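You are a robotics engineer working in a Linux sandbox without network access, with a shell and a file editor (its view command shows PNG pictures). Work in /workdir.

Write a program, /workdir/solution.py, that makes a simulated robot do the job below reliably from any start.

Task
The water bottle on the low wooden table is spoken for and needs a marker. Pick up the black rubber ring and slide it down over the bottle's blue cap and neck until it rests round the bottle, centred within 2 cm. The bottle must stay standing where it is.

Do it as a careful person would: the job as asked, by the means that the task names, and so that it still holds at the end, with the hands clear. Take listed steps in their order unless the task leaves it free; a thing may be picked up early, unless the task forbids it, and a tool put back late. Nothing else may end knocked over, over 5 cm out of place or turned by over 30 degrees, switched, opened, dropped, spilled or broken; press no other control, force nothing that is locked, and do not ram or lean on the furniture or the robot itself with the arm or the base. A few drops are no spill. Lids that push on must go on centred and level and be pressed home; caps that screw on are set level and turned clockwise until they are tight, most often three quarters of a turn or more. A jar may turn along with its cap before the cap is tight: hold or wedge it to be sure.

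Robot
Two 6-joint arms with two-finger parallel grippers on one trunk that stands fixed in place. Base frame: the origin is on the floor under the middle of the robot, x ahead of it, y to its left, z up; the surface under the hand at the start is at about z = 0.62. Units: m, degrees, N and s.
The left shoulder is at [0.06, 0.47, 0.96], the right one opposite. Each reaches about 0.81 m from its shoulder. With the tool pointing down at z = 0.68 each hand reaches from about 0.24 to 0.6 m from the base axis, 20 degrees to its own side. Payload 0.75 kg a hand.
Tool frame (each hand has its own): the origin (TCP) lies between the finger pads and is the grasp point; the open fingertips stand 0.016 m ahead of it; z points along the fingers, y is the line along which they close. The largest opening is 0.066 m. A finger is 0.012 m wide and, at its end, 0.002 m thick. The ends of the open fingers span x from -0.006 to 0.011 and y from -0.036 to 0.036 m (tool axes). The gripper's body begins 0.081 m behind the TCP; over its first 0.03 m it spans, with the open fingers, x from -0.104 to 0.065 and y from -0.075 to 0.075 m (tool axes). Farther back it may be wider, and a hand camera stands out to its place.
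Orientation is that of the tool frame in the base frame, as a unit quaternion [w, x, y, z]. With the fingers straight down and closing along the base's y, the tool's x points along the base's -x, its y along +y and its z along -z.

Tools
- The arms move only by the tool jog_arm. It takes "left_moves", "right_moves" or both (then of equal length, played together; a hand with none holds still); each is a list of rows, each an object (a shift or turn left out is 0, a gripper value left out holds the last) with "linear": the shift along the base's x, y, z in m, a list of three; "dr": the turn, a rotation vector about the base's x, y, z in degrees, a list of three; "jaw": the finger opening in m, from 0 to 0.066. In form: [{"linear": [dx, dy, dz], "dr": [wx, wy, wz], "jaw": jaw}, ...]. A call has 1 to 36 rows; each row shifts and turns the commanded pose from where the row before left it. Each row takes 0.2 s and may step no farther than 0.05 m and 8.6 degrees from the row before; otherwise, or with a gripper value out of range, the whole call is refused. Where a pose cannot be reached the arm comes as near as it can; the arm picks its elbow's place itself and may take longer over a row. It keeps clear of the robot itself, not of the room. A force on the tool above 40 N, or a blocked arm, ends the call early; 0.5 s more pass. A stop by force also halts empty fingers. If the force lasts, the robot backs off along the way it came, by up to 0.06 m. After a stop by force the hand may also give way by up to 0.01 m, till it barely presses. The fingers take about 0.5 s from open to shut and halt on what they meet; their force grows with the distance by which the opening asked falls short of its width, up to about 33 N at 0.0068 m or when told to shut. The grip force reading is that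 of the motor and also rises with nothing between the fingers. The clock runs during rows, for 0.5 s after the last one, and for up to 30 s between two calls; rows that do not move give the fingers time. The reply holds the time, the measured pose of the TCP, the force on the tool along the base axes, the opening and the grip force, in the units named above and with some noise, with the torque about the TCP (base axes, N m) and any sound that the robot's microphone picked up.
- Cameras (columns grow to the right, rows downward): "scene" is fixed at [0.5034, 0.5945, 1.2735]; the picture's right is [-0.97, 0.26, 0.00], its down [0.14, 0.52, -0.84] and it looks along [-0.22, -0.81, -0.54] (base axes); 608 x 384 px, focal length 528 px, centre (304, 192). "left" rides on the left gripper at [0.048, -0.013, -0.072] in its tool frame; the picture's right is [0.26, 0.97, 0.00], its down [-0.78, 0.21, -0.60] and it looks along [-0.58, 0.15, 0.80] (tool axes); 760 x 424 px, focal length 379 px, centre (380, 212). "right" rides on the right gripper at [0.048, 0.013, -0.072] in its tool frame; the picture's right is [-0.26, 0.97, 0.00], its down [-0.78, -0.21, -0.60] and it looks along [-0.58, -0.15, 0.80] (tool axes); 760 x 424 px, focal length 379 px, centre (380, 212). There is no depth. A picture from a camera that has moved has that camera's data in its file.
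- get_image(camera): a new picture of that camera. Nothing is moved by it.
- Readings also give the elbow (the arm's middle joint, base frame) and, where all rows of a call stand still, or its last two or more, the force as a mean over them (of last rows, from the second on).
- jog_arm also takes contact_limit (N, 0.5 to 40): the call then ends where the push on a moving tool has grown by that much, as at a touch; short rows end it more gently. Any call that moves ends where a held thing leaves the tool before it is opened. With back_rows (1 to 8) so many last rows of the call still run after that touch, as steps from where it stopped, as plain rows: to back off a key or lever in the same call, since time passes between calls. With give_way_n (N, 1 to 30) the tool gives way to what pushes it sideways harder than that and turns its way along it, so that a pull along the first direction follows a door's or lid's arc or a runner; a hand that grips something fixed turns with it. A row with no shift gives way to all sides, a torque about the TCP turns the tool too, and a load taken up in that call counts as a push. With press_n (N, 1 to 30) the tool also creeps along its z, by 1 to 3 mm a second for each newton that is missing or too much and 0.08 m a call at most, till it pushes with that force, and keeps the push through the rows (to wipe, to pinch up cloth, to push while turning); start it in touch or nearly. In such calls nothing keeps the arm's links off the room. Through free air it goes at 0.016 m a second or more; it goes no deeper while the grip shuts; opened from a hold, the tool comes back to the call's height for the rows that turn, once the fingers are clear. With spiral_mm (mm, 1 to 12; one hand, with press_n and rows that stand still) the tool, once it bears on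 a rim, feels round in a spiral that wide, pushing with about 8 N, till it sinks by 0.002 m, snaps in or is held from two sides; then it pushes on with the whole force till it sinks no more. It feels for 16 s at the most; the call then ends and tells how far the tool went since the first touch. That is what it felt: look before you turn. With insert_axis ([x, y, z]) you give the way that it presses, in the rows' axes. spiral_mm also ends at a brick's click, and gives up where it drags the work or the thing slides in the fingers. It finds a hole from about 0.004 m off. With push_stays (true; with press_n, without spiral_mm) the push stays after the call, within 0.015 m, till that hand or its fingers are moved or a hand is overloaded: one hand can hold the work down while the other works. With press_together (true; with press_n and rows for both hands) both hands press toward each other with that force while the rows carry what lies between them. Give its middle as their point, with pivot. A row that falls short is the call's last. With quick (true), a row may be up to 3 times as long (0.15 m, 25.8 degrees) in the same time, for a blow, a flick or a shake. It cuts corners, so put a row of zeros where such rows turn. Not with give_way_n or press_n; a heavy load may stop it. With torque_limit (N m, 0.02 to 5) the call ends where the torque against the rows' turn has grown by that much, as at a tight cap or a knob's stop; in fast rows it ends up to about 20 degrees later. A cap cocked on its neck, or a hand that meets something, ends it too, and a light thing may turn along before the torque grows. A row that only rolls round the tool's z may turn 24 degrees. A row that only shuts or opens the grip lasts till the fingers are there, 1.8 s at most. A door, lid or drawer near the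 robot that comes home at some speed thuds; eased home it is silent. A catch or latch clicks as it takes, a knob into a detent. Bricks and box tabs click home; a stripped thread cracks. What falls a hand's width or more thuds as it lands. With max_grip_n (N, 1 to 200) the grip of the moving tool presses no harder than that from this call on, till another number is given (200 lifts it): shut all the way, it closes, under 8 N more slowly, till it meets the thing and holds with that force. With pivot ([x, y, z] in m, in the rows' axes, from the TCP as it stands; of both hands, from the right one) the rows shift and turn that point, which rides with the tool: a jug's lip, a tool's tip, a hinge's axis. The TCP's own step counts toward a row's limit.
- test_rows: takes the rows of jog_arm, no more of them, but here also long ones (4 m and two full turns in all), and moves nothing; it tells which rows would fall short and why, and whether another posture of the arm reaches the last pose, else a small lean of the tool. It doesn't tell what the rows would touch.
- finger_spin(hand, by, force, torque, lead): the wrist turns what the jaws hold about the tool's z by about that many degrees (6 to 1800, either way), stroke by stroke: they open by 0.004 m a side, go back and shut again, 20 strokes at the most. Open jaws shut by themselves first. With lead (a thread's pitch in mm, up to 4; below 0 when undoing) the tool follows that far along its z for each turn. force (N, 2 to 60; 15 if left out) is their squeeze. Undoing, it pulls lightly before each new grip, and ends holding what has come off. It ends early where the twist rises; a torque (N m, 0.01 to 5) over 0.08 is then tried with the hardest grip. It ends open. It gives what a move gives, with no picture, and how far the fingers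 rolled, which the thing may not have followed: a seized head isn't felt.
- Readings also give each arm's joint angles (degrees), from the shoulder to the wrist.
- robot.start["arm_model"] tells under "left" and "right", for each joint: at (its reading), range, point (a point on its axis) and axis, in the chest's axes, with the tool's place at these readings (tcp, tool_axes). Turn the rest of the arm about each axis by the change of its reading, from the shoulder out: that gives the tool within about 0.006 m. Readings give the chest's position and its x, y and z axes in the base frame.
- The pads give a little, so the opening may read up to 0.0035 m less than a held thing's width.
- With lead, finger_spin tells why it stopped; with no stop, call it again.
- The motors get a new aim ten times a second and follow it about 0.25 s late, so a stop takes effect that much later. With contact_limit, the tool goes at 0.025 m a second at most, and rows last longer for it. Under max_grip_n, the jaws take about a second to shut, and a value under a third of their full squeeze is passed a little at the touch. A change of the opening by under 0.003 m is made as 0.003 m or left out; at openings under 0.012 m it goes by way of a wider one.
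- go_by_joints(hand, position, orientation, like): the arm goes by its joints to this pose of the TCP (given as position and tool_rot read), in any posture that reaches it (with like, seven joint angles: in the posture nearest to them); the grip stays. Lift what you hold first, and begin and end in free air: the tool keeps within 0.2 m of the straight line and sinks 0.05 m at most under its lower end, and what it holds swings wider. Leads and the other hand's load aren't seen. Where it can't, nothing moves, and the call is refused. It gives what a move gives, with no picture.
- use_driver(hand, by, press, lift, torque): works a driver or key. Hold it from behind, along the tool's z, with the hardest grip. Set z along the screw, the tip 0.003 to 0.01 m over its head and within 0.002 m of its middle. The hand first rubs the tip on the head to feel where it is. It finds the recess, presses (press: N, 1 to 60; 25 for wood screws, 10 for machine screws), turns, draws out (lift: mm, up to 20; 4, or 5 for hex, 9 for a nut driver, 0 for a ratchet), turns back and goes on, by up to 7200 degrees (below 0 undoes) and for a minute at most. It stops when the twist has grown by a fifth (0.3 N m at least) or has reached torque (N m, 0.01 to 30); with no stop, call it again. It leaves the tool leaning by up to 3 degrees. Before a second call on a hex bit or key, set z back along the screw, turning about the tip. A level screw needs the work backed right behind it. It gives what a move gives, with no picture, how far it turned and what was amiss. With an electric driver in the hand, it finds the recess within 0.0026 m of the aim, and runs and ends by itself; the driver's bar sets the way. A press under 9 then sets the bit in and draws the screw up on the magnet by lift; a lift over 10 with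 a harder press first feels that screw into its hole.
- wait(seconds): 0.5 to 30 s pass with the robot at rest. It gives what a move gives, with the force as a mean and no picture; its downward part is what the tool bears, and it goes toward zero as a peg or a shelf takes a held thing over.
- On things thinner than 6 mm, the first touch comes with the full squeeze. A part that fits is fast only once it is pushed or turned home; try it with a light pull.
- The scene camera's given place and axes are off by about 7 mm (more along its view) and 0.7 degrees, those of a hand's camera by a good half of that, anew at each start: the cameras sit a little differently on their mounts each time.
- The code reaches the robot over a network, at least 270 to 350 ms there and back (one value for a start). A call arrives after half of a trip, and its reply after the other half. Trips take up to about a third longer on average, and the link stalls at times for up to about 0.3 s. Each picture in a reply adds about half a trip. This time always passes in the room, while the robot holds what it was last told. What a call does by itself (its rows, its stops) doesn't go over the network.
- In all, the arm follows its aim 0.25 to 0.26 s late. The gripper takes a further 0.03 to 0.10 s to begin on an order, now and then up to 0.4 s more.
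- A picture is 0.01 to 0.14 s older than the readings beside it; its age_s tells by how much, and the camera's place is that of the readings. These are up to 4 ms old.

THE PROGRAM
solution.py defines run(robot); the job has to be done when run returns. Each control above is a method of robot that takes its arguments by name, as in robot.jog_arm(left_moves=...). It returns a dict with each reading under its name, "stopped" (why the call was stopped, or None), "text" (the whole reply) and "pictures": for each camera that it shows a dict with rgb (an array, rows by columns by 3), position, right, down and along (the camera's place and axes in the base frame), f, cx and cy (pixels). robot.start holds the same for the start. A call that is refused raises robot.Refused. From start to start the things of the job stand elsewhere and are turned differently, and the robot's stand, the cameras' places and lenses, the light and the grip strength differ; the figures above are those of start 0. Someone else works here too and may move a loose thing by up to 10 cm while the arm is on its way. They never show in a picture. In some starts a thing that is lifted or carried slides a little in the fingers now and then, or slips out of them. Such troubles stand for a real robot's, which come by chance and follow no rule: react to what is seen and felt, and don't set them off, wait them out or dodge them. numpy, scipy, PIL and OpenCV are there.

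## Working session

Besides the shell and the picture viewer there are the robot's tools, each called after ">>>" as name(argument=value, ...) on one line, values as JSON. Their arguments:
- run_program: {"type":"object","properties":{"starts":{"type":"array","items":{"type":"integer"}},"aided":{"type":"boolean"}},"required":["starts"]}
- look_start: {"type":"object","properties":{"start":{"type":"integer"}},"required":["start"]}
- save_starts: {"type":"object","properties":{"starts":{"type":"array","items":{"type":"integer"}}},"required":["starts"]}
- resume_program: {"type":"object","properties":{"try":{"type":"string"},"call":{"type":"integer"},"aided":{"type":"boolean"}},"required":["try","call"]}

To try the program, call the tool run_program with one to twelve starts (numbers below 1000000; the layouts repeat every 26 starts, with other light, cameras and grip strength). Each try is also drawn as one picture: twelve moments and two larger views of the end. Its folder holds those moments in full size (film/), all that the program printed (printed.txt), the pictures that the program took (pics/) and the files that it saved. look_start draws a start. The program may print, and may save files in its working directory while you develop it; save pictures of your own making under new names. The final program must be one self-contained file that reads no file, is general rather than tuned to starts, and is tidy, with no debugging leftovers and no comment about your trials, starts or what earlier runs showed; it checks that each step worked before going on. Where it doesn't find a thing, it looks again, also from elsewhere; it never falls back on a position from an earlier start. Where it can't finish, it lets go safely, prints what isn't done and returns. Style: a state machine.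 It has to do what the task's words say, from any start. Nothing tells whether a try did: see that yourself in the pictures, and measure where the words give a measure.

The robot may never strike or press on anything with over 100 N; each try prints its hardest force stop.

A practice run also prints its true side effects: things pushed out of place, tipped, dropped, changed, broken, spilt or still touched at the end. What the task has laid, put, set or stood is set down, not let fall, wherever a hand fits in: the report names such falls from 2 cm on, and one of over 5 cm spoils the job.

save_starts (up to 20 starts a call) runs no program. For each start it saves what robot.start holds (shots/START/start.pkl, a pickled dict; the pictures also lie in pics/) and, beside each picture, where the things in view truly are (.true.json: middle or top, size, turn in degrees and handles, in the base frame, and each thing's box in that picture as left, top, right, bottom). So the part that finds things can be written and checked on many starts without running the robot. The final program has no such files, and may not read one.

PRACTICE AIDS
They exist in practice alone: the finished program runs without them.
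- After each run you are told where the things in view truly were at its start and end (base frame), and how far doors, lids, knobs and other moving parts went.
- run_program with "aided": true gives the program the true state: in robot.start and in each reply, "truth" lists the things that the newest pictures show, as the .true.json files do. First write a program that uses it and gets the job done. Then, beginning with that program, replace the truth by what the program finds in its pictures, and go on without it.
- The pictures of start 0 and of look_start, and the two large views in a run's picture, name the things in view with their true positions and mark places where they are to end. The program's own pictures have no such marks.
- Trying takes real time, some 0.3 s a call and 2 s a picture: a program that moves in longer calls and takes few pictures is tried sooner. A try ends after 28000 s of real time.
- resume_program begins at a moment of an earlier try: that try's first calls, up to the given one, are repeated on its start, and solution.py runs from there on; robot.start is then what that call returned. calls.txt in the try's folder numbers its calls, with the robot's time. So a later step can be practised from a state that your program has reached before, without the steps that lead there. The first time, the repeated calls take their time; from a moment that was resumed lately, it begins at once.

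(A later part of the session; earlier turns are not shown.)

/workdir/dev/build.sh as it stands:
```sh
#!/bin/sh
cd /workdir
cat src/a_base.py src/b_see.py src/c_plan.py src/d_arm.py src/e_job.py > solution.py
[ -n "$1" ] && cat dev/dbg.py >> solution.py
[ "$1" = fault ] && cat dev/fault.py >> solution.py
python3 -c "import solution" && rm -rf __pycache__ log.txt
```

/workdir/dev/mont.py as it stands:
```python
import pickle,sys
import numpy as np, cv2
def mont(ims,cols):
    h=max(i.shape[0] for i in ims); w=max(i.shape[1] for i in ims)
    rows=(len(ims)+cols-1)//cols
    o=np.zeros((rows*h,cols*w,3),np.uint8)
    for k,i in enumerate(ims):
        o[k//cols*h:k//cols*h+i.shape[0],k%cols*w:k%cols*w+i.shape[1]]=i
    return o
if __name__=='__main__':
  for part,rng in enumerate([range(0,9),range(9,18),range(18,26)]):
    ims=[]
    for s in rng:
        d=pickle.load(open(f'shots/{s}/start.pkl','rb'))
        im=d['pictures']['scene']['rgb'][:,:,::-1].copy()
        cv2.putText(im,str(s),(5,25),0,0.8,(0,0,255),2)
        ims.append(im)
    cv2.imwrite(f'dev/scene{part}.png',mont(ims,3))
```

View /workdir/runs/048_start2007/film.png

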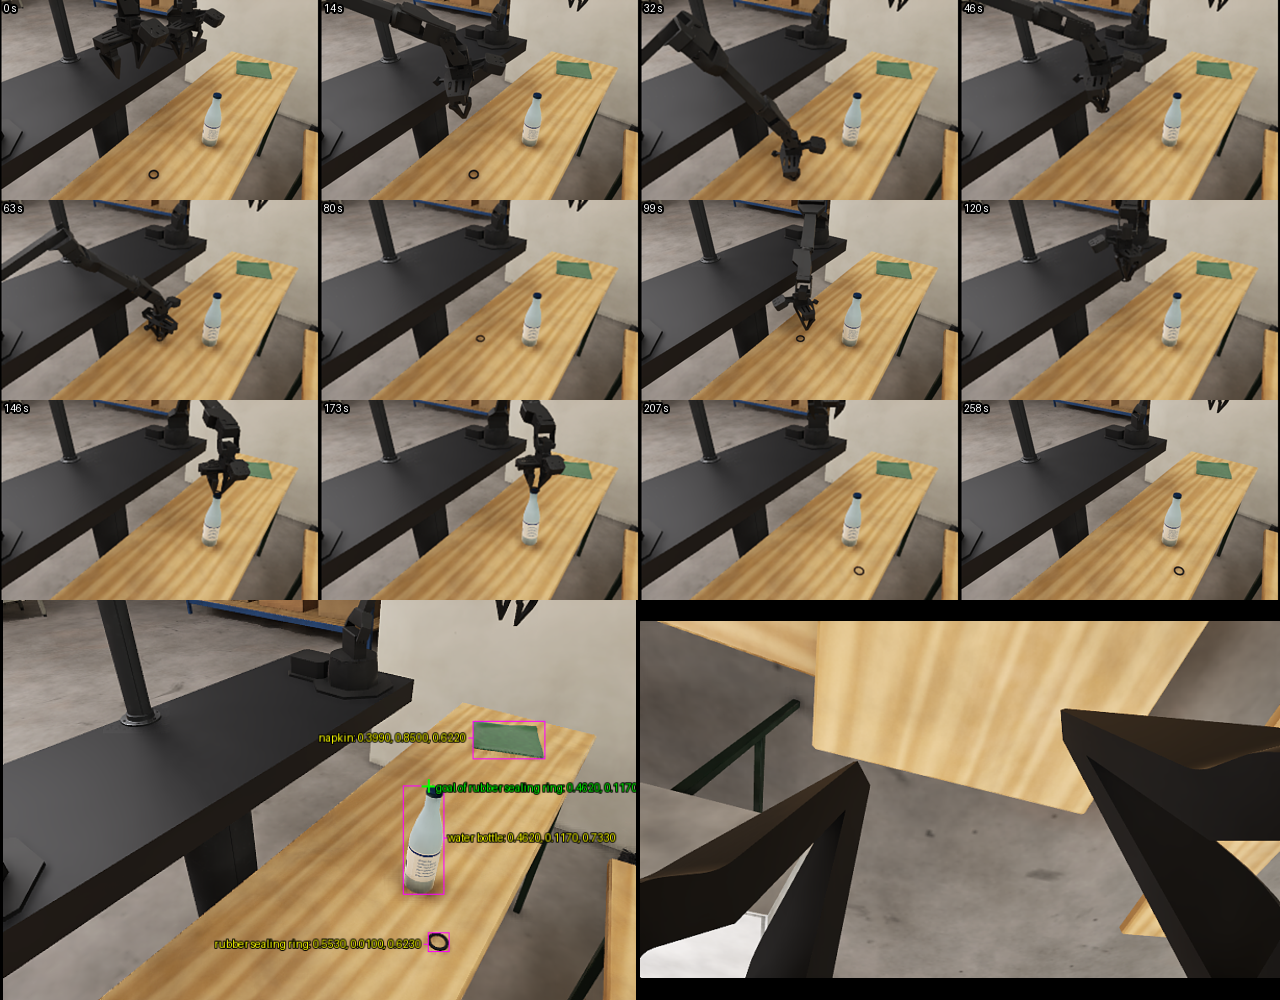

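```bash
cd /workdir && ls runs/048_start2007 runs/048_start2007/pics | head -150; cut -c1-170 runs/048_start2007/calls.txt; cat dev/pic.py dev/crop.py dev/m.py
```

```text
runs/048_start2007:
calls.txt
film
film.png
pics
printed.txt
solution.py

runs/048_start2007/pics:
000_left.json
000_left.png
000_right.json
000_right.png
000_scene.json
000_scene.png
001_scene.json
001_scene.png
007_scene.json
007_scene.png
009_scene.json
009_scene.png
011_scene.json
011_scene.png
012_right.json
012_right.png
014_right.json
014_right.png
017_right.json
017_right.png
019_right.json
019_right.png
021_right.json
021_right.png
024_right.json
024_right.png
026_right.json
026_right.png
028_right.json
028_right.png
031_right.json
031_right.png
032_scene.json
032_scene.png
036_right.json
036_right.png
038_scene.json
038_scene.png
040_scene.json
040_scene.png
042_scene.json
042_scene.png
048_scene.json
048_scene.png
052_scene.json
052_scene.png
059_scene.json
059_scene.png
061_scene.json
061_scene.png
063_scene.json
063_scene.png
064_left.json
064_left.png
066_left.json
066_left.png
069_left.json
069_left.png
071_left.json
071_left.png
073_left.json
073_left.png
076_left.json
076_left.png
078_left.json
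078_left.png
079_scene.json
079_scene.png
083_left.json
083_left.png
084_scene.json
084_scene.png
086_left.json
086_left.png
089_left.json
089_left.png
091_left.json
091_left.png
093_left.json
093_left.png
096_left.json
096_left.png
105_left.json
105_left.png
122_left.json
122_left.png
128_left.json
128_left.png
137_left.json
137_left.png
140_scene.json
140_scene.png
143_left.json
143_left.png
147_left.json
147_left.png
150_left.json
150_left.png
154_left.json
154_left.png
159_right.json
159_right.png
162_right.json
162_right.png
165_right.json
165_right.png
169_right.json
169_right.png
1 0.6 s get_image
2 8.4 s jog_arm
3 10.5 s jog_arm
4 14.1 s jog_arm
5 14.5 s get_image
6 17.0 s jog_arm
7 17.3 s get_image
8 20.2 s jog_arm
9 20.5 s get_image
10 21.1 s get_image
11 23.7 s jog_arm
12 24.0 s get_image
13 25.9 s jog_arm
14 26.4 s get_image
15 27.9 s jog_arm
16 28.3 s get_image
17 29.8 s jog_arm
18 30.1 s get_image
19 31.8 s jog_arm
20 32.1 s get_image
21 33.9 s jog_arm
22 34.2 s get_image
23 36.0 s jog_arm
24 36.4 s get_image
25 38.9 s jog_arm
26 39.2 s get_image
27 39.8 s get_image
28 42.7 s jog_arm
29 46.3 s jog_arm
30 46.7 s get_image
31 50.7 s jog_arm
32 51.0 s get_image
33 53.6 s jog_arm
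34 54.0 s get_image
35 56.9 s jog_arm
36 57.2 s get_image
37 59.6 s jog_arm
38 61.3 s jog_arm
39 62.6 s jog_arm
40 64.7 s jog_arm
41 65.1 s get_image
42 67.9 s jog_arm
43 71.5 s jog_arm
44 71.9 s get_image
45 80.2 s jog_arm
46 82.1 s jog_arm
47 90.1 s jog_arm
48 92.3 s jog_arm
49 92.7 s get_image
50 95.2 s jog_arm
51 95.6 s get_image
52 98.4 s jog_arm
53 98.8 s get_image
54 99.4 s get_image
55 101.7 s jog_arm
56 102.0 s get_image
57 104.0 s jog_arm
58 104.5 s get_image
59 106.0 s jog_arm
60 106.4 s get_image
61 107.9 s jog_arm
62 108.2 s get_image
63 109.8 s jog_arm
64 110.1 s get_image
65 112.7 s jog_arm
66 113.1 s get_image
67 113.7 s get_image
68 116.7 s jog_arm
69 120.1 s jog_arm
70 120.5 s get_image
71 121.1 s get_image
72 126.1 s jog_arm
73 126.4 s get_image
74 128.8 s jog_arm
75 129.1 s get_image
76 131.3 s jog_arm
77 131.7 s get_image
78 134.8 s jog_arm
79 135.2 s get_image
80 137.9 s jog_arm
81 138.2 s get_image
82 140.2 s jog_arm
83 141.7 s jog_arm
84 143.2 s jog_arm
85 144.4 s jog_arm
86 145.7 s jog_arm
87 146.9 s jog_arm
88 148.2 s jog_arm
89 148.7 s get_image
90 151.5 s jog_arm
91 153.3 s jog_arm
92 154.6 s jog_arm
93 156.0 s jog_arm
94 157.3 s jog_arm
95 158.5 s jog_arm
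96 159.8 s jog_arm
97 161.1 s jog_arm
98 162.5 s jog_arm
99 163.8 s jog_arm
100 165.1 s jog_arm
101 166.3 s jog_arm
102 167.6 s jog_arm
103 168.8 s jog_arm
104 169.2 s get_image
105 171.3 s jog_arm
106 173.4 s jog_arm
107 174.9 s jog_arm
108 176.4 s jog_arm
109 176.8 s get_image
110 179.4 s jog_arm
111 181.2 s jog_arm
112 183.1 s jog_arm
113 184.9 s jog_arm
114 186.9 s jog_arm
115 189.4 s jog_arm
116 191.3 s wait
117 191.6 s get_image
118 195.0 s jog_arm
119 195.3 s get_image
120 198.1 s jog_arm
121 201.3 s jog_arm
122 201.7 s get_image
123 204.2 s jog_arm
124 207.3 s jog_arm
125 207.6 s get_image
126 210.2 s jog_arm
127 213.0 s jog_arm
128 213.3 s get_image
129 216.1 s jog_arm
130 219.1 s jog_arm
131 219.5 s get_image
132 224.7 s jog_arm
133 226.7 s jog_arm
134 234.2 s jog_arm
135 234.5 s get_image
136 237.2 s jog_arm
137 240.3 s jog_arm
138 240.6 s get_image
139 243.3 s jog_arm
140 246.2 s jog_arm
141 246.6 s get_image
142 249.3 s jog_arm
143 252.4 s jog_arm
144 252.8 s get_image
145 258.1 s jog_arm
import json,glob
import numpy as np
from PIL import Image
def load(f):
    d=dict(json.load(open(f.replace('.png','.json')))); d['rgb']=np.array(Image.open(f))[...,:3]; return d
def pics(run):
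    fs=[f for f in sorted(glob.glob(f'/workdir/runs/{run}/pics/*.png')) if '/000_' not in f]
    ns=[int(l.split()[0]) for l in open(f'/workdir/runs/{run}/calls.txt') if 'get_image' in l]
    assert len(fs)==len(ns),(len(fs),len(ns))
    return dict(zip(ns,fs))
if __name__=='__main__':
    import sys; P=pics(sys.argv[1]); print(' '.join(P[int(n)] for n in sys.argv[2:]))
import sys,cv2,numpy as np
sys.path.insert(0,'/workdir/dev')
from pic import pics
from mont import mont
run=sys.argv[1]; cx,cy=map(int,sys.argv[2].split(',')); P=pics(run); ims=[]
for n in sys.argv[3:]:
    im=cv2.imread(P[int(n)])[max(cy-110,0):cy+90,cx-100:cx+100]
    im=np.clip(255*(im/255.)**0.6,0,255).astype(np.uint8)
    im=cv2.resize(im,None,fx=2.5,fy=2.5,interpolation=cv2.INTER_CUBIC); cv2.putText(im,n,(5,20),0,0.7,(0,0,255),2); ims.append(im)
cv2.imwrite('/workdir/dev/m.png',mont(ims,3))
import sys,cv2
sys.path.insert(0,'/workdir/dev')
from mont import mont
cols=int(sys.argv[1]); ims=[]
for f in sys.argv[2:]:
    im=cv2.imread(f); cv2.putText(im,'/'.join(f.split('/')[-3::2]),(5,im.shape[0]-8),0,0.55,(0,255,255),1); ims.append(im)
cv2.imwrite('/workdir/dev/m.png',mont(ims,cols))
```

```bash
cd /workdir && python3 dev/m.py 2 $(python3 dev/pic.py 048_start2007 66 70 73 75 77 79 81 89 104 109 117)
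```

```text
(no output)
```

View /workdir/dev/m.png

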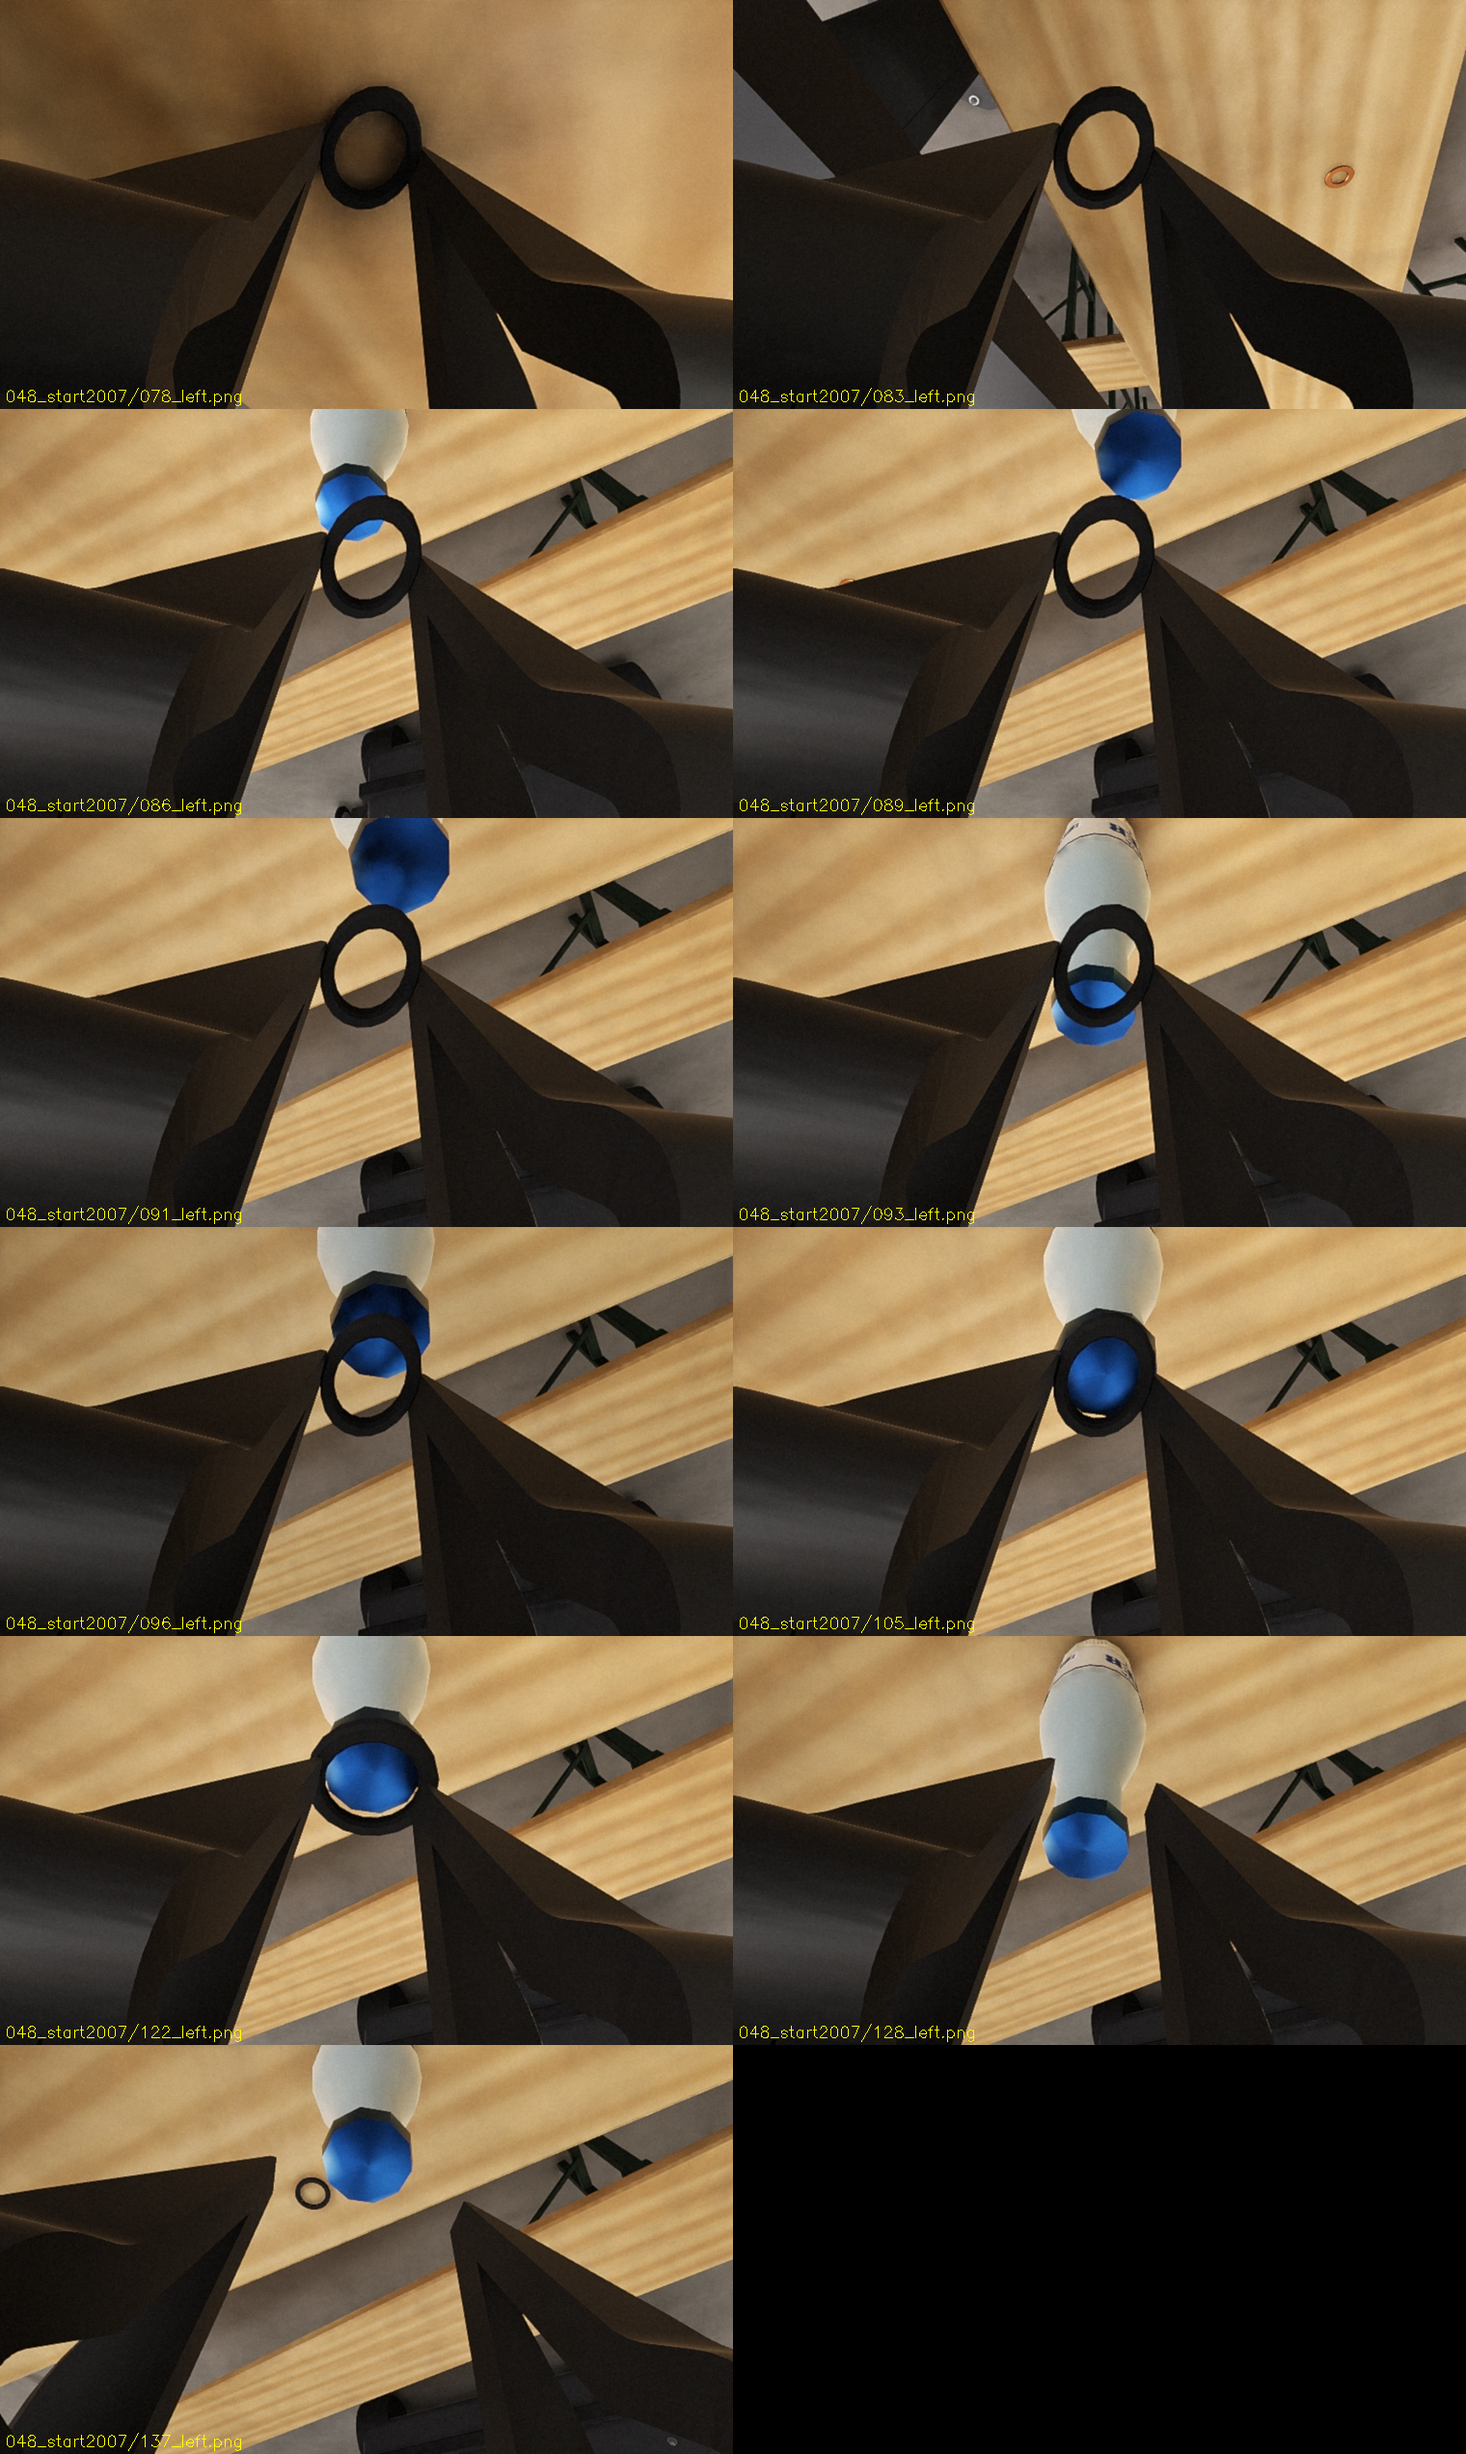

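```bash
cd /workdir && cat dev/dbg.py; cat dev/lg.sh; cat dev/fault.py; cp -r src dev/src_ctx8; cp solution.py dev/solution_048.py; sh dev/build.sh dev
```

```text
# ---- development wrapper
np.set_printoptions(precision=2, suppress=True, linewidth=220)
_log = open('log.txt', 'w'); _print = print
def print(*a, **k):
    _print(*a, file=_log, flush=True)
    t = ' '.join(map(str, a))
    if not t.startswith((' ', '==')) or 'RELEASE' in t or 'SEATED' in t or 'plan' in t[:8]: _print(t[:170] if 'plan' not in t[:8] else t[:0] + '   plan ' + _short(a[-1]))
def _short(p): return 'None' if p is None else f'{p.side} c{p.cost:.1f} yaw {p.pick.yaw:.0f} tilt {p.pick.tilt} spot {p.spot}'
class _Spy:
    def __init__(s, r): s._r = r; s.last = dict(r.start); s.n = 0
    def __getattr__(s, k):
        a = getattr(s._r, k)
        if k in ('jog_arm', 'get_image', 'wait'):
            def f(**kw):
                r = a(**kw); s.n += 1; s.last.update(r); return r
            return f
        return a
def _tr():
    o = ''
    for t in SPY.last.get('truth', []):
        if 'ring' in t['name']: o += f" ring{t['centre']} t{t['tilt']}"
        if 'bottle' in t['name']: o += f" bot{t['centre'][:2]} t{t['tilt']}"
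    return o
def _wrap(cls, name, after=None, before=None):
    f = getattr(cls, name) if cls else globals()[name]
    def g(*a, **k):
        if before: before(*a, **k)
        r = f(*a, **k)
        if after: after(r, *a, **k)
        return r
    g.__name__ = name
    setattr(cls, name, g) if cls else globals().__setitem__(name, g)
for _n in 'get_ready survey search choose approach close_in grip lift set_down carry lower release verify withdraw recover give_up choose_spot seat_ring sight centre'.split():
    if hasattr(Job, _n): _wrap(Job, _n, before=lambda *a, _n=_n, **k: print(f'== {_n} #{SPY.n} t={SPY.last["clock"]}', _tr()))
def _fol(r, s, path, *a):
    q = path[-1]; e = s.linkage.pose(s.q)[0] - s.linkage.pose(q)[0]
    print(f'   mv #{SPY.n} {s.side[0]} n{len(path)} to', s.place(TIP) * 1000, 'err', e * 1000, 'dq', s.q - q, 'load', s.aim - s.q - s.way * s.BANDS, 'F', SPY.last[s.side + '_ft_force'], f'e{s.linkage.ease(s.q):.2f} op {s.opening*1000:.1f}')
_wrap(Arm, 'follow', _fol)
def _fit(tag):
    def f(r, view, *a, **k):
      if not _inside[0]: print(f'   {tag} #{SPY.n}', r.centre * 1000, 'base', view.base(r.centre) * 1000, 'n', np.degrees(view.axes @ r.normal)[:2], f'sh {r.shape[0]:.3f} sl {np.degrees(r.shape[-1]):.1f} q {r.quality:.2f}', _tr())
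    return f
_wrap(None, 'fit_ring', _fit('ring')); _wrap(None, 'locate_fingertips', _fit('tips'))
_lc, _fc, _inside = locate_cap, fit_cap, [False]
def locate_cap(view, *a, **k):
    _inside[0] = True; r = _lc(view, *a, **k); _inside[0] = False; _fit('CAP')(r, view); return r
def fit_cap(view, *a, **k):
    r = _fc(view, *a, **k)
    if not _inside[0]: _fit('cap')(r, view)
    return r
_wrap(None, 'make_plan', lambda r, L, ring, cap, *a, **k: print('   plan', ring * 1000, cap * 1000, r))
_wrap(Arm, 'learn_sag', lambda r, s, *a: print('      sag', Rotation.from_matrix(s.linkage.sag).as_rotvec(degrees=True)))
_wrap(Arm, 'set_jaw', lambda r, s, *o: print('   jaw', o, s.opening, SPY.last[s.side + '_grasp_force'], _tr()))
def _sr(r, view, seat, *a): print('   SEATED', (view.base(r.centre) - seat) * 1000, 'in tool', (view.base(r.centre) - seat) @ JOB.arm.axes * 1000, 'normal', np.degrees(view.axes @ r.normal @ attitude(JOB.plan.put.yaw, 0))[:2], f'q {r.quality:.2f}', _tr())
_ls = locate_seated_ring
def locate_seated_ring(*a):
    _inside[0] = True; r = _ls(*a); _inside[0] = False; _sr(r, *a); return r
_wrap(Job, 'sight', lambda r, s: print('   sighted', s.seat * 1000))
def _st(s, point, goal, *a, **k): print('   step', (goal - s.place(point)) * 1000)
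_wrap(Arm, 'step', before=_st)
_wrap(Job, 'approach', lambda r, s: print('   offset', s.offset * 1000))
_wrap(Job, 'release', before=lambda s: print('   RELEASE miss', (s.arm.place(s.held_at) - s.seat) * 1000, 'seatings', s.seatings, 'q', s.arm.q))
import pickle
def _save(s):
    d = {k: v for k, v in vars(s).items() if k not in ('robot', 'arms', 'arm', 'lookouts')}
    d['plan'] = [tuple(x) if isinstance(x, tuple) else x for x in s.plan]; d['held'] = tuple(s.held)
    d['_arm'] = {k: v for k, v in vars(s.arm).items() if k not in ('robot', 'linkage')}; d['_link'] = vars(s.arm.linkage)
    pickle.dump(d, open(f'state_{SPY.n}.pkl', 'wb'))
_wrap(Job, 'release', before=lambda s: s.held is not None and _save(s))
def restore(robot, blob):
    global SPY, JOB
    SPY = _Spy(robot); d = pickle.loads(blob); JOB = j = Job.__new__(Job)
    j.arm = a = Arm.__new__(Arm); vars(a).update(d.pop('_arm')); a.linkage = Linkage.__new__(Linkage); vars(a.linkage).update(d.pop('_link'))
    vars(j).update(d); j.robot = a.robot = SPY; j.arms = {a.side: a}; j.held = Fit(*j.held)
    j.plan = Plan(*[Approach(*x) if isinstance(x, tuple) else x for x in j.plan]); SPY.last.setdefault('clock', 0)
    return j
def run(robot):
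    global SPY, JOB
    SPY = _Spy(robot)
    JOB = Job(SPY); JOB.run()
    print('end', SPY.n, SPY.last['clock'], _tr())
#!/bin/sh
# lg.sh run from-pattern lines
grep -v "^      sag" /workdir/runs/$1/log.txt | grep -m${4:-1} -A ${3:-30} "$2" | sed -e 's/\[ */[/g; s/  */ /g; s/ bot\[.*//' | cut -c1-${W:-170}

# ---- fault injection, aided practice only
_RINGS = {0: [0.362, 0.0], 1: [0.355, -0.058], 2: [0.339, 0.007], 3: [0.256, -0.238], 4: [0.312, 0.096], 5: [0.381, -0.137], 6: [0.474, 0.153], 7: [0.418, 0.02], 8: [0.347, -0.076], 9: [0.35, 0.002], 10: [0.446, -0.115], 11: [0.346, 0.005], 12: [0.4, 0.089], 13: [0.466, -0.159], 14: [0.307, -0.035], 15: [0.495, -0.051], 16: [0.408, -0.172], 17: [0.402, -0.145], 18: [0.384, 0.006], 19: [0.439, -0.006], 20: [0.288, 0.015], 21: [0.387, -0.031], 22: [0.38, 0.047], 23: [0.365, 0.075], 24: [0.36, -0.075], 25: [0.569, -0.138]}
_FAULT = {11: 'ring_early', 12: 'ring_late', 13: 'ring_closein', 14: 'cap_carry', 18: 'cap_lower', 19: 'cap_seat', 23: 'drop_lift', 2: 'drop_carry',
          6: 'slide', 7: 'drop_lower', 4: 'cap_early', 9: 'drop_carry'}
_F = {'name': None, 'on': True, 'n': 0}
_fr, _fcap = find_ring, find_cap
def _is_scene(v): return v.rgb.shape[1] == 608
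def _away(p, q):
    d = unit((p - q) * LEVEL); return 0.08 * unit(d + np.array([d[1], -d[0], 0]))
def find_ring(view, **k):
    r = _fr(view, **k)
    if r is not None and _is_scene(view) and _F['on'] and _F['name'] in ('ring_early', 'ring_late'): r = r + _away(_F['ring'], _F['cap'])
    return r
def find_cap(view):
    r = _fcap(view)
    if r is not None and _is_scene(view) and _F['on'] and _F['name'] in ('cap_carry', 'cap_early'): r = r + np.array([-0.04, 0.075, 0])
    return r
def _fire(*names):
    if _F['on'] and _F['name'] in names:
        _F['on'] = False; print('FAULT', _F['name']); return True
def _drop(s, w=0.04):
    SPY.jog_arm(**{s.arm.side + '_moves': [{'jaw': w}] + [Arm.STILL] * (4 if w > 0.035 else 1) + [{'jaw': JAW_HOLD}] + [Arm.STILL] * 3})
_wrap(Job, 'go_down', before=lambda s, *a: _fire('ring_early', 'cap_early'), after=lambda r, s, *a: _fire('ring_late'))
def _mlr(r, s, e, within):
    if within < 0.1 and _fire('ring_closein'): s.lying = s.lying + _away(_F['ring'], _F['cap']) / 2
_wrap(Job, 'measure_lying_ring', _mlr)
def _pp(r, s):
    if s.held is not None: _fire('cap_carry')
_wrap(Job, 'plan_put', _pp)
def _low(s):
    if _fire('cap_lower'): s.seat = s.seat + [-0.03, 0.06, 0]; s.cap = s.cap + [-0.03, 0.06, 0]
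_wrap(Job, 'lower', before=_low)
def _cen(s):
    if _fire('cap_seat'): s.seat = s.seat + [-0.02, 0.03, 0]
_wrap(Job, 'centre', before=_cen)
def _mv(r, a, *x, **k):
    if JOB.held is None: return
    z = a.place(TIP)[2]
    if 0.66 < z < 0.72 and _fire('drop_lift'): _drop(JOB)
    if z > 0.88 and _fire('drop_carry'): _drop(JOB)
    if 0.66 < z < 0.72 and _fire('slide'): _drop(JOB, 0.0315)
    if JOB.seat is not None and _fire('drop_lower'): _drop(JOB)
_wrap(Arm, 'move', _mv)
_run = run
def run(robot):
    T = {('ring' if 'ring' in t['name'] else t['name']): np.array(t['centre']) for t in robot.start['truth']}
    _F['ring'], _F['cap'] = T['ring'], T['water bottle']
    _F['name'] = _FAULT.get(min(_RINGS, key=lambda k: np.linalg.norm(T['ring'][:2] - _RINGS[k])))
    print('fault:', _F['name'])
    _run(robot)
```

>>> run_program(starts=[2007], aided=true)

```text
start 2007: the program ran to its end; ended at 180 s after 102 calls; force stops 0; side effects: none; picture: runs/049_start2007/film.png
truly, at the start (base frame, m): rubber sealing ring middle [0.381, -0.137, 0.623], turned -128.0 degrees; water bottle middle [0.462, 0.117, 0.733], turned 171.0 degrees; copper washer middle [0.516, -0.25, 0.622], turned 90.0 degrees
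truly, at the end (base frame, m): rubber sealing ring middle [0.462, 0.117, 0.849], turned 5.0 degrees; water bottle middle [0.462, 0.117, 0.733], turned 171.0 degrees; napkin middle [0.399, 0.85, 0.622], its own corners [[0.529, 0.789, 0.621], [0.527, 0.795, 0.622], [0.521, 0.791, 0.623], [0.519, 0.787, 0.624]], 26% lying open
   plan right c5.1 yaw 45 tilt 7.5 spot [0.31 0.01 0.62]
   plan left c0.0 yaw -122 tilt 2.5 spot None
   RELEASE miss [-0.1  -0.14  0.46] seatings 2 q [-39.42  53.72  50.65  -4.31  76.17   1.6 ]
   SEATED [ 0.21  0.27 -1.19] in tool [0.01 0.34 1.19] normal [1.87 0.54] q 0.88  ring[0.462, 0.117, 0.849] t1 bot[0.462, 0.117] t0
The ring rests on the cap, 0 mm off the bottle's axis and 2 degrees off level. Its hole is narrower than the cap, so it has not gone down the neck.
end 102 179.1  ring[0.462, 0.117, 0.849] t1 bot[0.462, 0.117] t0
```

```bash
cd /workdir && W=210 sh dev/lg.sh 049_start2007 "== approach #4" 140 | grep -v "   step" | tail -n +12
```

```text
 ring #54 [0.98 -20.12 116.68] base [300.94 17.13 628.94] n [0.68 0.4 ] sh 0.000 sl -0.0 q 0.94 ring[0.298, 0.011, 0.623] t0
 step [-1.17 -5.32 -13.04]
 mv #55 l n3 to [301.69 16.55 632.61] err [0.48 0.12 0.53] dq [-0.02 -0.07 0. 0.26 0.04 -0.61] load [-0.42 -0.3 -0.25 0.97 -1.95 -0.59] F [-7.5, 13.1, 8.5] e1.55 op 50.1
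 ring #56 [-0.03 -16.02 103.34] base [301.09 17.24 629.22] n [-0.11 -0.09] sh 0.000 sl -0.0 q 0.86 ring[0.298, 0.011, 0.623] t0
 step [-1.57 -1.63 -5.61]
 mv #57 l n1 to [299.87 16.72 625.9 ] err [-0.06 0.44 -1.06] dq [0.15 0.04 0.21 -0.51 -0.32 0.7 ] load [-0.57 -0.35 -0.46 1.48 -1.63 -1.29] F [-7.7, 15.2, 9.0] e1.43 op 50.1
 ring #58 [1.9 -11.93 98.09] base [301.24 16.96 629.46] n [-0.07 -0.04] sh 0.000 sl -0.0 q 0.83 ring[0.298, 0.011, 0.623] t0
 step [-0.01 -2.65 -1. ]
 mv #59 l n1 to [299.98 14.05 624.8 ] err [0.22 -0.94 -0.1 ] dq [-0.04 0.1 -0.2 0.01 -0.02 0. ] load [-0.53 -0.44 -0.26 1.46 -1.61 -1.29] F [-8.6, 17.2, 8.1] e1.32 op 50.1
 ring #60 [0.77 -13.24 95.73] base [301.08 17.12 629.43] n [0.07 0.11] sh -0.000 sl 0.0 q 0.84 ring[0.298, 0.011, 0.623] t0
== grip #60 t=105.5 ring[0.298, 0.011, 0.623] t0
 jaw (0.0265,) 0.0249 2.3 ring[0.298, 0.011, 0.623] t0
 ring #62 [0.87 -13.24 95.72] base [301.13 17.04 629.46] n [0.01 0.01] sh 0.290 sl -0.7 q 0.60 ring[0.298, 0.011, 0.623] t0
== lift #62 t=108.4 ring[0.298, 0.011, 0.623] t0
 mv #64 l n8 to [310.35 28.04 680.92] err [1.04 -1.73 -2.36] dq [-0.08 0.81 -1.22 0.33 0.72 -0.49] load [-0.4 -1.25 0.96 0.87 -2.47 -1.04] F [8.3, -16.2, -11.1] e1.76 op 24.9
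 mv #65 l n12 to [311.67 27.71 899.5 ] err [2.34 -1.95 -0.5 ] dq [0.08 0.56 -0.88 0.07 0.21 -0.37] load [-0.5 -1.81 1.84 0.75 -2.69 -0.62] F [-0.5, 0.9, -8.2] e1.45 op 24.9
 ring #66 [0.89 -13.24 95.72] base [312.75 30.58 904.1 ] n [-0.06 0.13] sh 0.289 sl -0.6 q 0.94 ring[0.313, 0.023, 0.897] t1
== carry #66 t=115.8 ring[0.313, 0.023, 0.897] t1
 mv #68 l n19 to [455.77 131.5 897.97] err [-1.12 -0.4 1.29] dq [-0.03 -1.19 1.88 -0.26 -1.99 0.19] load [-0.47 -0.62 -0.04 0.93 -0.7 -0.8 ] F [-15.3, 11.5, -2.0] e1.40 op 24.9
 ring #69 [0.89 -13.25 95.72] base [453.13 133.37 902.23] n [-1.07 0.9 ] sh 0.289 sl -0.6 q 0.94 ring[0.456, 0.128, 0.897] t1
 CAP #69 [-5.42 -38.37 142.42] base [459.89 122.06 850.48] n [0.05 0.04] sh -0.200 sl -11.5 q 0.55 ring[0.456, 0.128, 0.897] t1
== lower #69 t=121.8 ring[0.456, 0.128, 0.897] t1
 mv #70 l n5 to [469.62 103.15 889.7 ] err [-0.89 -1.24 -0.72] dq [-0.11 -0.29 0.68 -0.13 -0.77 -0.36] load [-0.36 -0.34 -0.72 0.95 0.07 -0.29] F [-18.5, 16.5, -2.3] e0.80 op 24.9
 ring #71 [0.89 -13.26 95.72] base [467.31 104.85 894.24] n [-0.21 0.35] sh 0.290 sl -0.5 q 0.94 ring[0.469, 0.099, 0.889] t0
 CAP #71 [13.83 -51.99 120.34] base [459.54 122.11 850.47] n [0.6 -0.29] sh 0.415 sl 23.8 q 0.49 ring[0.469, 0.099, 0.889] t0
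 mv #72 l n4 to [475.56 104.27 871.91] err [0.06 0.54 -0.09] dq [0.03 0. 0. 0.05 0.08 0.06] load [-0.39 -0.34 -0.73 0.95 0.03 -0.43] F [-19.2, 15.4, -1.5] e0.73 op 24.9
 ring #73 [0.89 -13.26 95.72] base [472.9 105.91 876.66] n [0.02 -0.06] sh 0.290 sl -0.5 q 0.94 ring[0.475, 0.101, 0.871] t1
 CAP #73 [9.88 -43.94 104.15] base [459.84 121.79 850.77] n [0.22 0.14] sh 0.423 sl 24.2 q 0.42 ring[0.475, 0.101, 0.871] t1
== sight #73 t=127.4 ring[0.475, 0.101, 0.871] t1
 mv #74 l n8 to [442.07 134.2 861.32] err [1.53 -1.61 0.01] dq [0.05 0.5 -0.88 -0.2 0.47 0.27] load [-0.44 -0.84 0.16 1.19 -0.44 -0.69] F [18.2, -15.8, -2.8] e1.63 op 24.9
 ring #75 [0.91 -13.25 95.72] base [439.5 136.09 866.18] n [0.1 -0.16] sh 0.289 sl -0.7 q 0.91 ring[0.441, 0.131, 0.86] t1
 CAP #75 [-1.81 -2.64 122.29] base [460.73 122.73 852.14] n [-0. 0.] sh -0.183 sl -10.5 q 0.49 ring[0.441, 0.131, 0.86] t1
 mv #76 l n6 to [467.62 114.9 863.12] err [-1.03 1.72 0.53] dq [-0.03 -0.33 0.48 0.27 0.04 -0.24] load [-0.4 -0.52 -0.32 0.92 -0.48 -0.4 ] F [-17.8, 15.4, -1.8] e1.04 op 24.9
 ring #77 [0.9 -13.25 95.72] base [465.06 116.43 868.04] n [-0.09 -0.6 ] sh 0.288 sl -0.6 q 0.88 ring[0.467, 0.111, 0.862] t1
 CAP #77 [3.76 -29. 104.65] base [460.22 121.83 851.2 ] n [-0. -0.] sh -0.207 sl -11.9 q 0.59 ring[0.467, 0.111, 0.862] t1
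 sighted [460.34 122.03 855.71]
== centre #77 t=134.1 ring[0.467, 0.111, 0.862] t1
 mv #78 l n1 to [466.23 116.17 860.24] err [0.84 -1.77 -2.52] dq [-0.09 0.51 -0.44 0. -0.14 0. ] load [-0.31 -1.02 0.12 0.92 -0.34 -0.4 ] F [17.9, -16.3, -2.9] e1.06 op 24.9
 mv #79 l n1 to [464.14 119.45 860.35] err [-0.61 0.93 0.12] dq [0.03 -0.18 0.3 0.01 -0.02 0.2 ] load [-0.34 -0.85 -0.18 0.91 -0.32 -0.6 ] F [20.5, -18.6, -2.0] e1.10 op 24.9
 mv #80 l n1 to [462.85 120.18 857.06] err [-0.68 0.24 1.05] dq [0.01 -0.3 0.35 -0.1 -0.14 -0.1 ] load [-0.35 -0.55 -0.52 1. -0.17 -0.5 ] F [-10.3, 8.0, -0.3] e1.12 op 24.9
 mv #81 l n1 to [462.97 119.86 857.65] err [-0.6 0.01 -0.2 ] dq [-0.04 -0.02 0.08 -0.01 0.03 -0. ] load [-0.34 -0.53 -0.61 1.01 -0.2 -0.5 ] F [-2.5, 1.3, -1.1] e1.11 op 24.9
 mv #82 l n1 to [464.53 119.95 857.45] err [1.15 -0.02 1.74] dq [0.04 -0.23 0.08 0.09 -0.26 0.1 ] load [-0.38 -0.3 -0.68 0.92 0.06 -0.6 ] F [-13.0, 10.5, 0.5] e1.11 op 24.9
 mv #83 l n1 to [463.47 119.53 857.36] err [-0.44 -0.31 0.29] dq [0.02 0. -0.05 -0.21 0.12 -0.1 ] load [-0.4 -0.3 -0.63 1.13 -0.06 -0.5 ] F [7.4, -6.7, 1.8] e1.11 op 24.9
 mv #84 l n1 to [463.53 119.96 857.87] err [-0.13 0.23 0.45] dq [0.01 0.03 -0.14 0.01 0.24 0. ] load [-0.41 -0.33 -0.48 1.11 -0.31 -0.5 ] F [-12.3, 10.1, -3.2] e1.11 op 24.9
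== seat_ring #84 t=144.8 ring[0.463, 0.117, 0.857] t2
 mv #85 l n1 to [462.39 120.9 850.38] err [-0.19 0.14 -1.33] dq [-0.03 0.13 0.02 0.09 -0.03 -0. ] load [-0.37 -0.45 -0.5 1.03 -0.28 -0.5 ] F [-17.1, 14.4, 0.8] e1.11 op 25.2
 cap #86 [0.52 -15.03 98.85] base [460.34 122.03 851.41] n [-0. -0.] sh -0.207 sl -11.9 q 0.00 ring[0.462, 0.118, 0.85] t0
 ring #86 [0.87 -13.17 95.72] base [460.12 122.49 855.03] n [-0.9 0.21] sh 0.291 sl -1.1 q 0.57 ring[0.462, 0.118, 0.85] t0
 mv #87 l n1 to [464.2 119.94 858.45] err [0.03 0.49 -4.35] dq [0.04 0.46 0. 0.01 -0.11 0.1 ] load [-0.41 -0.92 -0.51 1.01 -0.17 -0.6 ] F [6.2, -5.0, -6.8] e1.11 op 24.9
== centre #87 t=149.2 ring[0.464, 0.116, 0.858] t1
 mv #88 l n1 to [463.79 119.71 857.75] err [0.14 -0.28 2.04] dq [0.02 -0.33 0.21 -0.1 -0.22 0. ] load [-0.43 -0.59 -0.72 1.12 0.05 -0.6 ] F [7.1, -5.9, 4.4] e1.12 op 24.9
== seat_ring #88 t=150.8 ring[0.463, 0.116, 0.857] t1
 mv #89 l n1 to [463.39 119.72 857.05] err [0.39 -0.65 5.35] dq [-0.02 -0.63 0.1 -0.01 -0.06 0. ] load [-0.41 0.04 -0.82 1.13 0.11 -0.6 ] F [-0.4, 0.5, 4.8] e1.12 op 24.9
 mv #90 l n1 to [462.45 120.33 851.17] err [-0.11 -0.06 -0.55] dq [-0.01 0.06 -0. -0. -0.01 0. ] load [-0.4 -0.02 -0.82 1.13 0.13 -0.6 ] F [0.6, -1.1, 4.1] e1.12 op 24.9
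 cap #91 [0.77 -15.85 99.18] base [460.1 121.92 851.41] n [-0. -0.] sh -0.207 sl -11.9 q 0.11 ring[0.462, 0.117, 0.85] t0
 ring #91 [0.89 -13.17 95.72] base [460.17 122.01 855.79] n [-1.21 0.56] sh 0.291 sl -0.7 q 0.60 ring[0.462, 0.117, 0.85] t0
 RELEASE miss [-0.1 -0.14 0.46] seatings 2 q [-39.42 53.72 50.65 -4.31 76.17 1.6 ]
== release #91 t=153.3 ring[0.462, 0.117, 0.85] t0
 jaw (0.029599999999999998,) 0.0267 2.7 ring[0.462, 0.117, 0.85] t0
 jaw (0.0327,) 0.0327 0.0 ring[0.462, 0.117, 0.85] t0
 jaw (0.0358,) 0.0357 0.9 ring[0.462, 0.117, 0.849] t1
 jaw (0.0389,) 0.0387 0.1 ring[0.462, 0.117, 0.849] t1
 jaw (0.05,) 0.0498 0.1 ring[0.462, 0.117, 0.849] t1
== verify #96 t=164.1 ring[0.462, 0.117, 0.849] t1
 mv #97 l n5 to [462.39 121.57 867.31] err [0.13 0.96 -5.06] dq [0.06 0.79 -0.45 0.07 0.44 -0.16] load [-0.47 -0.82 -0.38 1. -0.32 -0.5 ] F [5.8, -4.1, -5.5] e1.01 op 49.8
 SEATED [0.21 0.27 -1.19] in tool [0.01 0.34 1.19] normal [1.87 0.54] q 0.88 ring[0.462, 0.117, 0.849] t1
The ring rests on the cap, 0 mm off the bottle's axis and 2 degrees off level. Its hole is narrower than the cap, so it has not gone down the neck.
== withdraw #99 t=168.2 ring[0.462, 0.117, 0.849] t1
 mv #100 l n5 to [462.58 121.27 899.21] err [0.19 -0.29 -0.79] dq [0.01 0.1 -0.03 -0.05 -0.08 0.08] load [-0.47 -0.92 -0.35 1. -0.24 -0.54] F [-0.8, 0.1, -8.6] e0.83 op 49.8
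 mv #101 l n29 to [330.66 839.75 974.88] err [0.52 -0.32 4.91] dq [0.04 -0.46 -0.21 -0.27 0.17 0.1 ] load [-0.51 -0.45 -0.13 1.27 -0.41 -0.64] F [-10.1, -16.0, -5.3] e1.68 op 49.8
end 102 179.1 ring[0.462, 0.117, 0.849] t1
```

```bash
cd /workdir && python3 dev/crop.py 048_start2007 385,165 60 62 64 66 70 81 89 104 109; cp dev/m.png dev/m1.png; grep -n get_image runs/049_start2007/calls.txt | tail -20
```

```text
49:49 93.3 s get_image
51:51 96.5 s get_image
52:52 97.2 s get_image
54:54 99.9 s get_image
56:56 102.2 s get_image
58:58 104.0 s get_image
60:60 105.9 s get_image
62:62 108.7 s get_image
63:63 109.3 s get_image
66:66 116.2 s get_image
67:67 116.8 s get_image
69:69 122.2 s get_image
71:71 125.1 s get_image
73:73 127.8 s get_image
75:75 131.3 s get_image
77:77 134.5 s get_image
86:86 146.9 s get_image
91:91 153.7 s get_image
99:99 168.6 s get_image
102:102 179.4 s get_image
```

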